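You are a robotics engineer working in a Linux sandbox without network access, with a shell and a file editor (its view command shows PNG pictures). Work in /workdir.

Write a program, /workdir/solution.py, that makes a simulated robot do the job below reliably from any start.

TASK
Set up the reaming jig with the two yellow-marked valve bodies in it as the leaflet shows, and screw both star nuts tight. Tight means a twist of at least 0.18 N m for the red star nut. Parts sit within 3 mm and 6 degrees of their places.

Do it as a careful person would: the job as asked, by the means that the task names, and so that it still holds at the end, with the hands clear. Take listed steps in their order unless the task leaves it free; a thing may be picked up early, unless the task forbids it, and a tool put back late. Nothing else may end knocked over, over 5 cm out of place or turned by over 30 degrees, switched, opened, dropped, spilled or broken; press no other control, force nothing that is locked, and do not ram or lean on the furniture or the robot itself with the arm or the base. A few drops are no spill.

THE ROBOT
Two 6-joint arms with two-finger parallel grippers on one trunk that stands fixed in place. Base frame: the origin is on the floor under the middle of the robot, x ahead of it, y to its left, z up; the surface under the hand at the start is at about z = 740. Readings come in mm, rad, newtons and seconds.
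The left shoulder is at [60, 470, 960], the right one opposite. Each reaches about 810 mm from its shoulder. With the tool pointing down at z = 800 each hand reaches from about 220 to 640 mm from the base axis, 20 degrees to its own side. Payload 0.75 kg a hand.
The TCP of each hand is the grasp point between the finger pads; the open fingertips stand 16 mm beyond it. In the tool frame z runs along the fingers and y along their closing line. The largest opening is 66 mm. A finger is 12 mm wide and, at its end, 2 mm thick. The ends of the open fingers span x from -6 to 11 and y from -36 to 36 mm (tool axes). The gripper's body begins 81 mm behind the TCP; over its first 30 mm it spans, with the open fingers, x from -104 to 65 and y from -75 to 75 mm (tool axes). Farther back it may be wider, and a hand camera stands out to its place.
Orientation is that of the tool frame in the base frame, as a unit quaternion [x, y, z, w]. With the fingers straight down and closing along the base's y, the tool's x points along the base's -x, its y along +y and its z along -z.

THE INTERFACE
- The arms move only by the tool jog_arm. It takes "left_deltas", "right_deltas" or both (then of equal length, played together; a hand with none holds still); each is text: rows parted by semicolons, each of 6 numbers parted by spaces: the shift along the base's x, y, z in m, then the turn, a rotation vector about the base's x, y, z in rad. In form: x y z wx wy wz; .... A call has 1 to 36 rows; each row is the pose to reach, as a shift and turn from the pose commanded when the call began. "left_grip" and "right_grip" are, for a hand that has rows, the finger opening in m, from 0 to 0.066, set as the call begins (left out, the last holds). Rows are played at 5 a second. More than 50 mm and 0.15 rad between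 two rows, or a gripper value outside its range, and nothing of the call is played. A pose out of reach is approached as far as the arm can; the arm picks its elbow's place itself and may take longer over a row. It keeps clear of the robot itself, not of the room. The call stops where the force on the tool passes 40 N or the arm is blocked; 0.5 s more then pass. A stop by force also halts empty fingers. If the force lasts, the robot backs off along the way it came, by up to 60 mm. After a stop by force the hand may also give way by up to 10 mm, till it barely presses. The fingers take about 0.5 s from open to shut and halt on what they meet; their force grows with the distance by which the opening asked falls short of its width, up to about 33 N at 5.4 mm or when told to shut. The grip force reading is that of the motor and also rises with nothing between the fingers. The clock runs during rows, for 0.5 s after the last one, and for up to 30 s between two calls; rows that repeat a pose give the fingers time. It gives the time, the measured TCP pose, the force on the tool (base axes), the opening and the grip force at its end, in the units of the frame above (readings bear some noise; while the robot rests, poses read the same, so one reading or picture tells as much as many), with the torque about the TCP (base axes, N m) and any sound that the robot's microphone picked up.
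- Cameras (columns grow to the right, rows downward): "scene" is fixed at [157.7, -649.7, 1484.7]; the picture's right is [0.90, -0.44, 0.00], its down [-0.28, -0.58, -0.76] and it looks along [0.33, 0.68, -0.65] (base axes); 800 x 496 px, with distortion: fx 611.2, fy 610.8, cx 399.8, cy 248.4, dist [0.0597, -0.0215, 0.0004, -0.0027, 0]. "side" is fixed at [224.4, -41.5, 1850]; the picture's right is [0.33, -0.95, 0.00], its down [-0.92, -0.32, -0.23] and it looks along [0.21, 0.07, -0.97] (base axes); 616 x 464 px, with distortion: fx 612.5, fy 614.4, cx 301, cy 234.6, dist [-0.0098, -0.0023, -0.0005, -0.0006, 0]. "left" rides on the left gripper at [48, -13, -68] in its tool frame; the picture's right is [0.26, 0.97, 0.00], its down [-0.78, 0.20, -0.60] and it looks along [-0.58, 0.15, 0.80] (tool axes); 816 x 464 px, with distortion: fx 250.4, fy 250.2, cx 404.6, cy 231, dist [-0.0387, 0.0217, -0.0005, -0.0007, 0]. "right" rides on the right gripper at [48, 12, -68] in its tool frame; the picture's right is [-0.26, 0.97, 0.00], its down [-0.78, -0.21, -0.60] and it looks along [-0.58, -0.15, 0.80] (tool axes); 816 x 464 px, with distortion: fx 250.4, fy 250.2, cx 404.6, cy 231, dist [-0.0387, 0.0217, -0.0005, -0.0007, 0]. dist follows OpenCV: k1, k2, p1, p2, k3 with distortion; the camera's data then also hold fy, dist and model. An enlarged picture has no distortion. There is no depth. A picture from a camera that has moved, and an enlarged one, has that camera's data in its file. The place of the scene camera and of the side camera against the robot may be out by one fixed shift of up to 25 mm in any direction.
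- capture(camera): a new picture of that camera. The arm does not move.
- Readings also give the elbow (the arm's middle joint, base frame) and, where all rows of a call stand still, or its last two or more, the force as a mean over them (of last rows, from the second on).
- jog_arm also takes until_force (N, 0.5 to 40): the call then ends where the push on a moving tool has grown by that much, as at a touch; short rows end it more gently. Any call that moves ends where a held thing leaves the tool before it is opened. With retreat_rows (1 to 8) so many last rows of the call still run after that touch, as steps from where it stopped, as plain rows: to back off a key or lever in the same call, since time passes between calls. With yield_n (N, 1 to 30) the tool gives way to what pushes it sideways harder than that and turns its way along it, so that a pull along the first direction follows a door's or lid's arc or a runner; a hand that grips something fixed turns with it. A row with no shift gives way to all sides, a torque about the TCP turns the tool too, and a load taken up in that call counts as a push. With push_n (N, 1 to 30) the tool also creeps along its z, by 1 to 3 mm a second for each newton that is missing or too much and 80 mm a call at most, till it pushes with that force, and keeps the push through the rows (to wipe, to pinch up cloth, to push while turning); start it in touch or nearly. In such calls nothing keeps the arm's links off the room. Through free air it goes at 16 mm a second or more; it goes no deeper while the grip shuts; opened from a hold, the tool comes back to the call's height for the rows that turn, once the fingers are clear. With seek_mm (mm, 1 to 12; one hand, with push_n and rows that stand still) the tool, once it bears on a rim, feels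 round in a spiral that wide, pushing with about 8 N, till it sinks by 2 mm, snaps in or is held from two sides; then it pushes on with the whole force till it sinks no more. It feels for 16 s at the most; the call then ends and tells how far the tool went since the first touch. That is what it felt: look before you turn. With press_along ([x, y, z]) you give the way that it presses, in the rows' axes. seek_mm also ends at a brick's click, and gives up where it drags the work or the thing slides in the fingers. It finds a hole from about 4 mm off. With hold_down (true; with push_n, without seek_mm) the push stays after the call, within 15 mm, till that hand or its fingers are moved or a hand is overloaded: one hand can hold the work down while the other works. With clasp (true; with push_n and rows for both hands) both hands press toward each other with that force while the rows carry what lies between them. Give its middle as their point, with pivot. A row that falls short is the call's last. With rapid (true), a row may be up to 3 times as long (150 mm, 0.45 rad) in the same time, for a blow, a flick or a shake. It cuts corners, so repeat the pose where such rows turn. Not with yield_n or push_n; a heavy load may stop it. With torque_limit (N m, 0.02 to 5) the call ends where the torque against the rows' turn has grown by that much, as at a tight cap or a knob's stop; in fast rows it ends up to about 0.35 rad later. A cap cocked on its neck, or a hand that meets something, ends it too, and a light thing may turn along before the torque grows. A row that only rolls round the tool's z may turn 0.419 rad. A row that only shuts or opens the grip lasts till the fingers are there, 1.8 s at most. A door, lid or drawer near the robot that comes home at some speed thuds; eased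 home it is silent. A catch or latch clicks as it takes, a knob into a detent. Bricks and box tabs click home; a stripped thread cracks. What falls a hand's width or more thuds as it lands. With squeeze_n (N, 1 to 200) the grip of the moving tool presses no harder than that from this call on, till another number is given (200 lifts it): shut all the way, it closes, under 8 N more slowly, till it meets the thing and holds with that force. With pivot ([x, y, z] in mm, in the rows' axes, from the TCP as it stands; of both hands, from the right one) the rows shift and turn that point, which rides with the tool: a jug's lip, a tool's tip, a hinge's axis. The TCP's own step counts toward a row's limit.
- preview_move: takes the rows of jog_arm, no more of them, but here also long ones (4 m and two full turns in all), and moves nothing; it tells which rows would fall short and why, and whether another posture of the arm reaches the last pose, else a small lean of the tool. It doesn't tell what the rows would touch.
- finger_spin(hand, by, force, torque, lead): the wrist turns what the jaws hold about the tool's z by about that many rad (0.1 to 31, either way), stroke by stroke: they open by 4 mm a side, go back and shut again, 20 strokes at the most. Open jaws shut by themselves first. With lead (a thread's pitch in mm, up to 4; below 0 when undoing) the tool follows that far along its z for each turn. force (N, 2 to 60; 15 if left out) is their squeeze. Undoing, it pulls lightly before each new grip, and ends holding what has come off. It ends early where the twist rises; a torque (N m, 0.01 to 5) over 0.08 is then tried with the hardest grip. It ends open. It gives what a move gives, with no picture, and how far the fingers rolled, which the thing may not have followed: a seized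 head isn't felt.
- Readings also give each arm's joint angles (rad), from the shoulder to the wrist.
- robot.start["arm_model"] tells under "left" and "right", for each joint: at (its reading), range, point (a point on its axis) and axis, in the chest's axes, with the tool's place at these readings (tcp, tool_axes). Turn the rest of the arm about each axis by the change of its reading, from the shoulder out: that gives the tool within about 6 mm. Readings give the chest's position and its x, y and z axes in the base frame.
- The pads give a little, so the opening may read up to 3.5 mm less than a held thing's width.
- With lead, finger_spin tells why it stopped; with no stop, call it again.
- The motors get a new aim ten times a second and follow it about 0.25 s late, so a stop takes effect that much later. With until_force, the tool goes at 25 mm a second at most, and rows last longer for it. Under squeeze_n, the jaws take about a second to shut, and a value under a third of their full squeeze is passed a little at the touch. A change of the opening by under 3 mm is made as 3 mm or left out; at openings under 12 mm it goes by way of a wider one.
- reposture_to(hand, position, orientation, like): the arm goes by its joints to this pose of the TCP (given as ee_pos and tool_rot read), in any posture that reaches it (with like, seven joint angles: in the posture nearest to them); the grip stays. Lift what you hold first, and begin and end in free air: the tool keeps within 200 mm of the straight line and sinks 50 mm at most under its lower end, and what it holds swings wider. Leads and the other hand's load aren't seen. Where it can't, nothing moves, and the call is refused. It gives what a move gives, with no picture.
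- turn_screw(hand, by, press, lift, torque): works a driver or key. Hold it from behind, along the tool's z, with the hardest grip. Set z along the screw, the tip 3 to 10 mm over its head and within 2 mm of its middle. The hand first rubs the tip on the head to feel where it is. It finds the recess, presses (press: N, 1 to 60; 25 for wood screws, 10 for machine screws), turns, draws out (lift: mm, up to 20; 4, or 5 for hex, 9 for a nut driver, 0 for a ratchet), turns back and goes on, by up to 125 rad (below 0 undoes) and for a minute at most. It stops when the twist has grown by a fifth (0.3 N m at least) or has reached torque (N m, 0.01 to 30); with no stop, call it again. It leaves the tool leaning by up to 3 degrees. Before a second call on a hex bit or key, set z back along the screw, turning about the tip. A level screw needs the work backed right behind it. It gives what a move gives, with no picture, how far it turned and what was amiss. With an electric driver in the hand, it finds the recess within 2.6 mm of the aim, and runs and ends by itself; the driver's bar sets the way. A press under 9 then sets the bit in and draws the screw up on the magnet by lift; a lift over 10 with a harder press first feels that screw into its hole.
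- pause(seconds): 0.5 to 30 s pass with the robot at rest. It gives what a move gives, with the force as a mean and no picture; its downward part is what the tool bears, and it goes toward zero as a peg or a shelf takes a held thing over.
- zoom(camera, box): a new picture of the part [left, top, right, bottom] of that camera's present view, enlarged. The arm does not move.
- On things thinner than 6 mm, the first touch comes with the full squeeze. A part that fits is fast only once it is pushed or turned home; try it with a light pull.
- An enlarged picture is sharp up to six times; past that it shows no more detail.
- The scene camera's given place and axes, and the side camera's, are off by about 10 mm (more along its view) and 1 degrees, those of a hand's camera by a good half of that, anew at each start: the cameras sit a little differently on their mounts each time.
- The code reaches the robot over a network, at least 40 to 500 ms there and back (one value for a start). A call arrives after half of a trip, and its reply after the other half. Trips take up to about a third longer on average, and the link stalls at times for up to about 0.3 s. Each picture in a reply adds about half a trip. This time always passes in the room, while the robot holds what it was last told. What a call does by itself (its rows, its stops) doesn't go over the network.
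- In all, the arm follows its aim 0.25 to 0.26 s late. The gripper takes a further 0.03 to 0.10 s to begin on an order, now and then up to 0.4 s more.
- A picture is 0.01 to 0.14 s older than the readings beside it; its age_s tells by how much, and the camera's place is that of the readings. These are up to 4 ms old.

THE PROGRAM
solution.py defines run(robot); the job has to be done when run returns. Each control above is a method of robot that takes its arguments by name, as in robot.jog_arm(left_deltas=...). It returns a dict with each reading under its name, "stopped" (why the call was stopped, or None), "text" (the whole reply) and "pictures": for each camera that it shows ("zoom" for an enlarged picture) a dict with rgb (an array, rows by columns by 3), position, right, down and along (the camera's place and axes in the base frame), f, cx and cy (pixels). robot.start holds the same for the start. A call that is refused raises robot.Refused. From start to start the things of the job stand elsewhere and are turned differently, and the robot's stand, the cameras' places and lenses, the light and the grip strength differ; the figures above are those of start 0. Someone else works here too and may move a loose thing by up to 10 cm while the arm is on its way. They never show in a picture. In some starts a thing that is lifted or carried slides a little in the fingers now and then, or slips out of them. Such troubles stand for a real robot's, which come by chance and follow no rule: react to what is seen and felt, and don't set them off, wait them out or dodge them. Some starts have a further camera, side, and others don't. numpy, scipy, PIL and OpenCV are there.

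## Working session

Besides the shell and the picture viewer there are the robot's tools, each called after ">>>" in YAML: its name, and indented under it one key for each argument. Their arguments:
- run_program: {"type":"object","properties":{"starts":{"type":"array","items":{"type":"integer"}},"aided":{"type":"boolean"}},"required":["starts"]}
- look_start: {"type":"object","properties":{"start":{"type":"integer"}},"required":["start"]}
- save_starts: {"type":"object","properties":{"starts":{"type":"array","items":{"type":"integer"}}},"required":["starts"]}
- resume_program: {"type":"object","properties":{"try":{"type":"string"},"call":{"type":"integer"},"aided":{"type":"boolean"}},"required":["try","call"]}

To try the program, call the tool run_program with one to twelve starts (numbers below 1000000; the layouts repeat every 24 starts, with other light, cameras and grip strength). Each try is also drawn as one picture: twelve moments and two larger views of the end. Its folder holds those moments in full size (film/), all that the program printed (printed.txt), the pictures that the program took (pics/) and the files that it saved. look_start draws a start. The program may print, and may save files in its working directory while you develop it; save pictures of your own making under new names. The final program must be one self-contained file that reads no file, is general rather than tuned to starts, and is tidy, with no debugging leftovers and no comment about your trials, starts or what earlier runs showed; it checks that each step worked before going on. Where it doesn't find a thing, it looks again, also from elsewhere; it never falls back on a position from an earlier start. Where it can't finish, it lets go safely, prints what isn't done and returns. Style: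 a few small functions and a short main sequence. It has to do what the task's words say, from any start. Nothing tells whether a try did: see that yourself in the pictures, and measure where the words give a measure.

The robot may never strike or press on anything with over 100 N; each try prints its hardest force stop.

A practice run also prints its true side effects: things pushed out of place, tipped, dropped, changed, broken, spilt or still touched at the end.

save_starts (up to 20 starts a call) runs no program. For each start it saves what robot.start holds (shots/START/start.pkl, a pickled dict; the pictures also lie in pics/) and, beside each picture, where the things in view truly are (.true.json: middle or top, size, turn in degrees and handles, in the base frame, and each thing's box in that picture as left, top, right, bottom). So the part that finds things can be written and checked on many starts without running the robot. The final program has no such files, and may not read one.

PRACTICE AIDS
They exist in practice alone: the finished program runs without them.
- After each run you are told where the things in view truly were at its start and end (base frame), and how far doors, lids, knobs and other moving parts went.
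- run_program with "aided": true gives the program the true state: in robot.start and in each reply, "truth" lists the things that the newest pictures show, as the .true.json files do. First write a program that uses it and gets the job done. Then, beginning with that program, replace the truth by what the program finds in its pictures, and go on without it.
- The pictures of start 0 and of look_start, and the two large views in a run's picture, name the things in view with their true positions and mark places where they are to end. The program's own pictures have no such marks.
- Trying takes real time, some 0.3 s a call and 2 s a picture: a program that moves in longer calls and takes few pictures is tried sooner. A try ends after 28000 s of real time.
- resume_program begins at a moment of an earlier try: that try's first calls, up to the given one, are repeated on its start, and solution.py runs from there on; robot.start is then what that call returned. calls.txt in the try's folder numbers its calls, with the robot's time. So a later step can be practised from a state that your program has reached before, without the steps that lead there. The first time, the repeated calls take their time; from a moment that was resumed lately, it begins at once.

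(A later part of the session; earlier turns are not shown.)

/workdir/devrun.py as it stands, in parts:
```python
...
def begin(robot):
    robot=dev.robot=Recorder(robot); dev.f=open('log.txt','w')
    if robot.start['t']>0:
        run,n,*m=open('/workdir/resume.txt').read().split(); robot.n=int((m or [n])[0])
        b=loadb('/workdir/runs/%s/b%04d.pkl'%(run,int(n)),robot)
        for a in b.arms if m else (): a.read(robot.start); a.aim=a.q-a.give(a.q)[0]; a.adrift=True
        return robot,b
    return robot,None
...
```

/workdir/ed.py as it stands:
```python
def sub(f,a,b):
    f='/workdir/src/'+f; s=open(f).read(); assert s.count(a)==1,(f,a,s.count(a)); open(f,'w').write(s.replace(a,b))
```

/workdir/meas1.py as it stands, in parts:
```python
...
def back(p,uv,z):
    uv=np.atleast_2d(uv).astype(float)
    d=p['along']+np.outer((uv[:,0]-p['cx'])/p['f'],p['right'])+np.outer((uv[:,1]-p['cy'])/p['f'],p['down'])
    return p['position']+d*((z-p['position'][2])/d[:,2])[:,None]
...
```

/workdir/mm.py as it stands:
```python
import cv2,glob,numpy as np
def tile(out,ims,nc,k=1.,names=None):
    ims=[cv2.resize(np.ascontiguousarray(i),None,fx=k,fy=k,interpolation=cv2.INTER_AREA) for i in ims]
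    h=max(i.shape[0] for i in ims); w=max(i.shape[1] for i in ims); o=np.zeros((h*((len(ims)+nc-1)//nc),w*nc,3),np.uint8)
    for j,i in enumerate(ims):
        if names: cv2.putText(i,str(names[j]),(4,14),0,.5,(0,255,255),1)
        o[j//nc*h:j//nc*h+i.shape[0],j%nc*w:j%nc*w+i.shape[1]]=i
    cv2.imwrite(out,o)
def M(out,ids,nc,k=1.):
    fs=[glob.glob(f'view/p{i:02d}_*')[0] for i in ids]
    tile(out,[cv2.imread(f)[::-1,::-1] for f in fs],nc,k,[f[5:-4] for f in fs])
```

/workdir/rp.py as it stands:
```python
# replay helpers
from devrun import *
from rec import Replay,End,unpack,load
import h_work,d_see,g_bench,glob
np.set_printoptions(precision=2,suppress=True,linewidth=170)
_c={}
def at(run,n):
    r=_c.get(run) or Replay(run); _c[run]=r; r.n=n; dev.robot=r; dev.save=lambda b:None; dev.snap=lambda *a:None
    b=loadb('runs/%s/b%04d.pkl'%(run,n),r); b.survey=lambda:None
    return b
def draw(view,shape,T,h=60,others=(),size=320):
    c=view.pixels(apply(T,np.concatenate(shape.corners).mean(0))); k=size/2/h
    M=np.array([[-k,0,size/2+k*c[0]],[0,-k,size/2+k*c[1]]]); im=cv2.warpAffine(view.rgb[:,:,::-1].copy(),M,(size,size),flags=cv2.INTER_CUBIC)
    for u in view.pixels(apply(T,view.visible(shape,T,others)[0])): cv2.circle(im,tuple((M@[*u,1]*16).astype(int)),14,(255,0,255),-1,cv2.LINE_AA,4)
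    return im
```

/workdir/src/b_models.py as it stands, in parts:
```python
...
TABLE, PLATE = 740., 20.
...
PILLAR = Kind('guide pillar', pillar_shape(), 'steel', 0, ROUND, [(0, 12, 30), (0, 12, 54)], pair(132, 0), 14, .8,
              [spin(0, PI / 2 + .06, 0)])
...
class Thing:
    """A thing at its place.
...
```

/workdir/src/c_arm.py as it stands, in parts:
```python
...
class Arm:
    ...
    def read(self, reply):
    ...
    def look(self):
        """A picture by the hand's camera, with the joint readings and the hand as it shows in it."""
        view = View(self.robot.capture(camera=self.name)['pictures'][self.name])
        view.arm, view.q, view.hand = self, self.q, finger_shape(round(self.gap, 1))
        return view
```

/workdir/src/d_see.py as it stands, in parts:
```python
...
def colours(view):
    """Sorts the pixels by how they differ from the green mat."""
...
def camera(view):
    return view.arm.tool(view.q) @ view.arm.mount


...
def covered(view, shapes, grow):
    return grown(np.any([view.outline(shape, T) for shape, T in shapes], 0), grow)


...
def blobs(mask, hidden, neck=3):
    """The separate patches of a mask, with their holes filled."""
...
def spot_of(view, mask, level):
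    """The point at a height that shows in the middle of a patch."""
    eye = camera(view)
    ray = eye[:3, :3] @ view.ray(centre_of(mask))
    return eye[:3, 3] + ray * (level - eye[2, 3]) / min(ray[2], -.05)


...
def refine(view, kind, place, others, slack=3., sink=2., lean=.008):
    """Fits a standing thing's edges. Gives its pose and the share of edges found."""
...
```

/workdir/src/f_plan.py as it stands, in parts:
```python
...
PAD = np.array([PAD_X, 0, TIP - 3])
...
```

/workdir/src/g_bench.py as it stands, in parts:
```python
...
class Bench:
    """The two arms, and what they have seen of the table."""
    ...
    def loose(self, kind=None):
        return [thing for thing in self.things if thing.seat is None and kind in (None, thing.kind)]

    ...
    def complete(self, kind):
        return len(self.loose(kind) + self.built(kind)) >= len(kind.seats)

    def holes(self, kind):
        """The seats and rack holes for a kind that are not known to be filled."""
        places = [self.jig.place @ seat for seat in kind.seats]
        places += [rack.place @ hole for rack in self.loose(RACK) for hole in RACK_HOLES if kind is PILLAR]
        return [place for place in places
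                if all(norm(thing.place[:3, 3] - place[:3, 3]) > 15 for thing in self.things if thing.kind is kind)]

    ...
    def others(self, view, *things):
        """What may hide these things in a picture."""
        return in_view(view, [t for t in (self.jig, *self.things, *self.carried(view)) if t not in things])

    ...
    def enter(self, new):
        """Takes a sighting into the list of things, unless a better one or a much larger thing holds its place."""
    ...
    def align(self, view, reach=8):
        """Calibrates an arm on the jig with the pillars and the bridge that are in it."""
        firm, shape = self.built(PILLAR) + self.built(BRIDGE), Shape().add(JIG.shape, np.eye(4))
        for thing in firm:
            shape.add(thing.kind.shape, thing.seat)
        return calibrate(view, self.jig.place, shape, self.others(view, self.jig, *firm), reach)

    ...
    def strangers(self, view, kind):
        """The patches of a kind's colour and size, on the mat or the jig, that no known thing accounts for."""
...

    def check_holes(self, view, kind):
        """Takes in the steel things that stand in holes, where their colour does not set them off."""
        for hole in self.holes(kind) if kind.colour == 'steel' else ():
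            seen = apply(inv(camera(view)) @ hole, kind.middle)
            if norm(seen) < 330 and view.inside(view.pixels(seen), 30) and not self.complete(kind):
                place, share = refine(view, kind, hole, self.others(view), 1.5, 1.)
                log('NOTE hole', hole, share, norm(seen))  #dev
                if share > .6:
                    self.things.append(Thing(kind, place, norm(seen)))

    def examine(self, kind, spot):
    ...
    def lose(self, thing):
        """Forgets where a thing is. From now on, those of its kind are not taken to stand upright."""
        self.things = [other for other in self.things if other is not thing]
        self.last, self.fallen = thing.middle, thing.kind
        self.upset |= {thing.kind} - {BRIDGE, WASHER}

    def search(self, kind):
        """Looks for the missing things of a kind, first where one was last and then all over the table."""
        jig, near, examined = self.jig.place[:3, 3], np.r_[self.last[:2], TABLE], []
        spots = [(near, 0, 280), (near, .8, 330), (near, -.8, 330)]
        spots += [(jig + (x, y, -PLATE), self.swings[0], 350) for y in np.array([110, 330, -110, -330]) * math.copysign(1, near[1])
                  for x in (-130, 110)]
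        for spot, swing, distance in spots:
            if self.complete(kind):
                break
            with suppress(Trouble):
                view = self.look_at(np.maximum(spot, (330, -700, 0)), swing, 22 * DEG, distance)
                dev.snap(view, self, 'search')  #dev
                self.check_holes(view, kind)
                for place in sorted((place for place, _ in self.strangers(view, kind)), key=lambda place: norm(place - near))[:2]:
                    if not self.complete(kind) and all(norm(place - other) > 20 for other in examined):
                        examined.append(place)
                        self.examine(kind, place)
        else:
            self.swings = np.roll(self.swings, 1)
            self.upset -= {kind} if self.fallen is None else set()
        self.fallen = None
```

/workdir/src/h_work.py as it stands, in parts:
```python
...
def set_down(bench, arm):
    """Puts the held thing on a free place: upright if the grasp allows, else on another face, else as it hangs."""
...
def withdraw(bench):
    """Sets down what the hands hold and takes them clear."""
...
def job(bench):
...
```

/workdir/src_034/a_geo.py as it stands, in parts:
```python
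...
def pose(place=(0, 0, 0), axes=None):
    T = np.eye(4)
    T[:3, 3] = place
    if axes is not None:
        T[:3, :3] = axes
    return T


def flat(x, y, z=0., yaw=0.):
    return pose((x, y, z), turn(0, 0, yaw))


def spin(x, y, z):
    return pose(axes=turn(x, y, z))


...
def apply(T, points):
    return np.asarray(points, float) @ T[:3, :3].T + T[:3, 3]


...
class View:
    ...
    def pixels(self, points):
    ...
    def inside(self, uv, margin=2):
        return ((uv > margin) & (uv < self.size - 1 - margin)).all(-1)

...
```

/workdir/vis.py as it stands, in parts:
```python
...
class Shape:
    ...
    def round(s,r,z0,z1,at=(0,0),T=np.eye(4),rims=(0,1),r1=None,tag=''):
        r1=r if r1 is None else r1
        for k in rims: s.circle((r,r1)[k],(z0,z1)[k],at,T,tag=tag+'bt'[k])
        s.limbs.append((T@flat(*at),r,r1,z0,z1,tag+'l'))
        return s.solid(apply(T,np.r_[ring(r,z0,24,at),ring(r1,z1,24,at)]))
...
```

View /workdir/view/a.png

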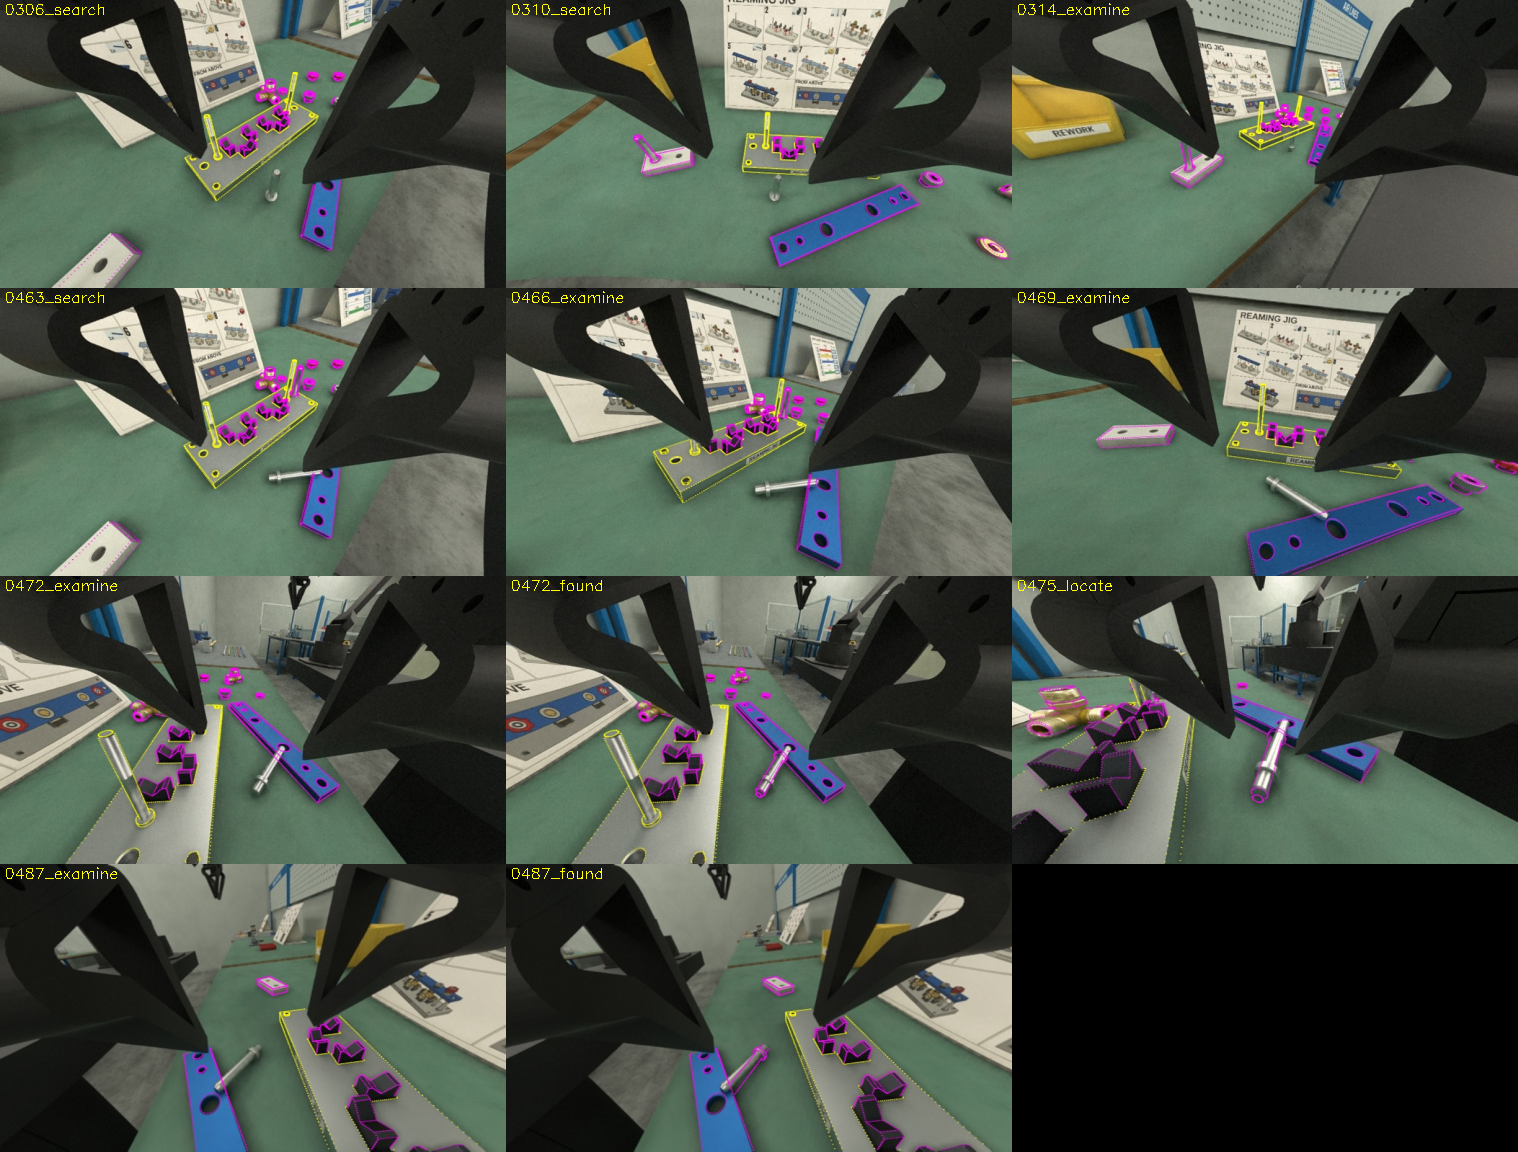

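```bash
cd /workdir; cat > t37.py <<'E'
from rp import *
from mm import tile
b=at('033_start111',297); r=dev.robot; ims=[]; dev.quiet=True
for a in b.arms: a.held=None
for n in (306,310,314,322,361,365):
    name,k,rep=r.log[n]; arm=[x for x in b.arms if x.name==k['camera']][0]
    arm.read(r.log[n-1][2]); r.n=n-1; view=arm.look(); b.align(view)
    m=colours(view); c=view.pixels(apply(inv(camera(view)),(400,40,780)))
    g=cv2.GaussianBlur(view.rgb[...,1],(0,0),.7); rough=np.abs(np.log((g+10.)/(cv2.medianBlur(g,31)+10.)))>.14
    o=np.zeros_like(view.rgb); o[m['mat']]=(0,90,0); o[m['steel']]=(255,255,255); o[m['black']]=(90,90,90)
    o2=o.copy(); o2[rough&~m['steel']]=(0,0,255)
    K=2.5; M=np.array([[-K,0,125+K*c[0]],[0,-K,125+K*c[1]]])
    ims.append([cv2.warpAffine(x,M,(250,250)) for x in (view.rgb[:,:,::-1].copy(),o,o2)])
    print(n,[(p.round(),np.count_nonzero(s.blob)) for p,s in b.strangers(view,PILLAR)])
cv2.imwrite('view/a.png',np.hstack([np.vstack(i) for i in ims]))
E
python t37.py
```

```text
306 []
310 [(array([239., 247., 750.]), np.int64(5627))]
314 []
322 []
361 []
365 [(array([239., 249., 750.]), np.int64(4612))]
```

View /workdir/view/a.png

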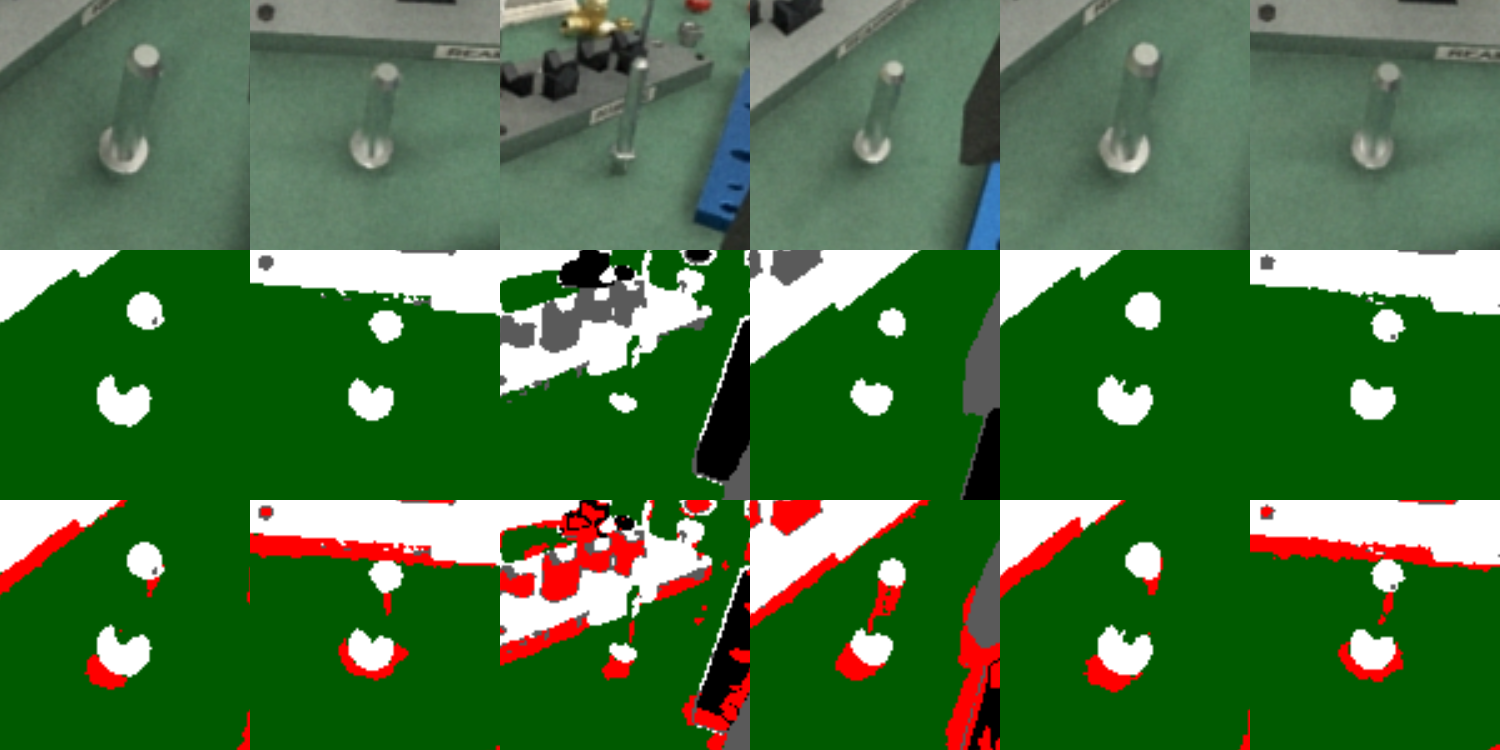

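```bash
cd /workdir; cat > t37.py <<'E'
from rp import *
b=at('033_start111',297); r=dev.robot; ims=[]; dev.quiet=True
for a in b.arms: a.held=None
for n in (306,310,314,318,322,325,329,339,343,347,361,365,373,377,389):
    name,k,rep=r.log[n]; arm=[x for x in b.arms if x.name==k['camera']][0]
    arm.read(r.log[n-1][2]); r.n=n-1; view=arm.look(); b.align(view)
    m=colours(view); hidden=covered(view,b.others(view),3); out=[]; back=inv(camera(view))
    for blob in blobs(m['steel'],hidden):
        if np.count_nonzero(blob)>1500: continue
        spot=spot_of(view,blob,TABLE+19); P=pose((*spot[:2],TABLE))@PILLAR.rests[0]; seen=apply(back@P,PILLAR.middle)
        if norm(seen)<400 and view.inside(view.pixels(seen),30):
            pl,sh=refine(view,PILLAR,P,b.others(view),2.,1.); u,v=view.pixels(apply(back@pl,(0,0,77))).round().astype(int).clip(0,view.size-1)
            out.append('(%d,%d) d%d %.2f %d'%(*pl[:2,3],norm(seen),sh,m['steel'][v,u] and not hidden[v,u]))
    print(n,out)
E
python t37.py
```

```text
306 ['(425,6) d259 0.35 0', '(399,38) d238 0.86 1']
310 ['(435,34) d304 0.25 0', '(399,39) d285 0.88 1']
314 []
318 ['(394,0) d308 0.39 0', '(398,37) d289 0.90 1']
322 ['(428,-2) d356 0.38 0', '(399,38) d326 0.92 1']
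325 []
329 []
339 []
343 []
347 []
361 ['(425,6) d257 0.44 0', '(399,38) d236 0.90 1']
365 ['(436,34) d305 0.31 0', '(399,39) d287 0.90 1']
373 ['(395,0) d305 0.32 0', '(398,37) d285 0.92 1']
377 ['(407,-12) d359 0.26 0', '(399,37) d329 0.90 1']
389 ['(398,37) d329 0.86 0']
```

```bash
cd /workdir; python - <<'E'
from ed import sub
sub('g_bench.py','''    def check_holes(self, view, kind):
        """Takes in the steel things that stand in holes, where their colour does not set them off."""
        for hole in self.holes(kind) if kind.colour == 'steel' else ():
            seen = apply(inv(camera(view)) @ hole, kind.middle)
            if norm(seen) < 330 and view.inside(view.pixels(seen), 30) and not self.complete(kind):
                place, share = refine(view, kind, hole, self.others(view), 1.5, 1.)
                log('NOTE hole', hole, share, norm(seen))  #dev
                if share > .6:
                    self.things.append(Thing(kind, place, norm(seen)))
''','''    def check_stands(self, view, kind):
        """Takes in steel things that no colour sets off: one in a hole, or a pillar that mirrors the mat but for its collar."""
        others, stands = self.others(view), self.holes(kind)
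        if kind is PILLAR:
            collars = [blob for blob in blobs(colours(view)['steel'], covered(view, others, 3)) if np.count_nonzero(blob) < 1500]
            stands += [flat(*spot_of(view, collar, TABLE + 19)[:2], TABLE) @ kind.rests[0] for collar in collars]
        for stand in stands:
            seen = apply(inv(camera(view)) @ stand, kind.middle)
            if norm(seen) < 330 and view.inside(view.pixels(seen), 30) and not self.complete(kind):
                place, share = refine(view, kind, stand, others, 1.5, 1.)
                log('NOTE stand', stand, share, norm(seen)) if share > .5 else 0  #dev
                if share > .6:
                    self.enter(Thing(kind, place, norm(seen)))
''')
sub('g_bench.py',"""                self.check_holes(view, kind)
""","""                if kind.colour == 'steel':
                    self.check_stands(view, kind)
""")
E
cat > dev_solution.py <<'E'
import sys; sys.path[:0]=['/workdir','/workdir/src']
from devrun import *
def run(robot):
    robot,bench=begin(robot)
    try:
        if bench is None: bench=Bench(robot)
        else: bench.survey=lambda:None
        try: job(bench); log('NOTE DONE')
        except Trouble as e: log('NOTE FAILED',e)
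        withdraw(bench); log('NOTE end')
    except End: log('NOTE LIMIT')
    except Exception: log(traceback.format_exc()[-700:])
E
cp dev_solution.py solution.py
cat > t38.py <<'E'
from rp import *
b=at('033_start111',297); r=dev.robot; dev.quiet=False
b.lose(b.arms[1].held)
for a in b.arms: a.held=None
n=306; name,k,rep=r.log[n]; arm=[x for x in b.arms if x.name==k['camera']][0]
arm.read(r.log[n-1][2]); r.n=n-1; view=arm.look(); b.align(view); b.check_stands(view,PILLAR); print([t.place[:3,3] for t in b.loose(PILLAR)])
# set_down candidates
for run,n in (('033_start111',297),('033_start109',390)):
    b=at(run,n); arm=[a for a in b.arms if a.held][0]
    h_work.put=lambda bench,arm,place,tool,entry: log('put',place,tool,entry); h_work.let_go=lambda *a:None
    set_down(b,arm); arm.held.doubt=np.inf; set_down(b,arm)
    arm.grasp=pose(PAD)@spin(0,1.0,.4)@pose(-PAD)@arm.grasp; set_down(b,arm)
E
python t38.py; OMP_NUM_THREADS=1 python t8.py 13 2
```

```text
 306     0    cal 0.77 [0.1 0.2 0.3] [-0.0 0.0 0.1] 0.71
 306     0 NOTE stand <397.8 40.6 754.0 y0.0 t0.0> 0.85 238.12
 306     0   new guide pillar <399.3 38.9 754.1 y0.0 t0.1> 238.12 []
[array([433.69, 308.84, 758.18]), array([399.34,  38.88, 754.08])]
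 297     0 put <541.3 -159.7 760.0 y73.8 t0.0> <541.4 -159.7 832.1 y-136.5 t16.1> 14
 297     0 put <400.0 40.0 754.0 y90.0 t0.0> <400.1 40.0 826.1 y-120.3 t16.1> 0.00
 297     0 put <400.0 71.4 750.4 y8.2 t86.6> <400.2 5.3 757.5 y108.0 t21.0> 0.00
 390     0 put <350.0 290.0 740.0 y-45.0 t0.0> <356.9 282.3 756.4 y137.6 t30.2> 0.00
 390     0 put <350.0 290.0 740.0 y-45.0 t0.0> <356.9 282.3 756.4 y137.6 t30.2> 0.00
 390     0 put <420.0 250.0 740.0 y0.0 t0.0> <418.0 247.9 759.8 y-160.3 t30.1> 0.00
13 16s n25 bloc(387,374)>(410,-70)l c9.2 t30/30; bloc(555,242)l c3.8 t33/30*; bloc(608,114)l c6.0 t26/23*; pill(640,302)>(320,100)l c3.4 t15/16; body(622,-11)>(327,107)r c10.5 t41/41
2 25s n26 wash(619,-47)>(330,-30)r c10.2 t41/41*; pill(547,372)>(340,-100)l c4.1 t23/23
```

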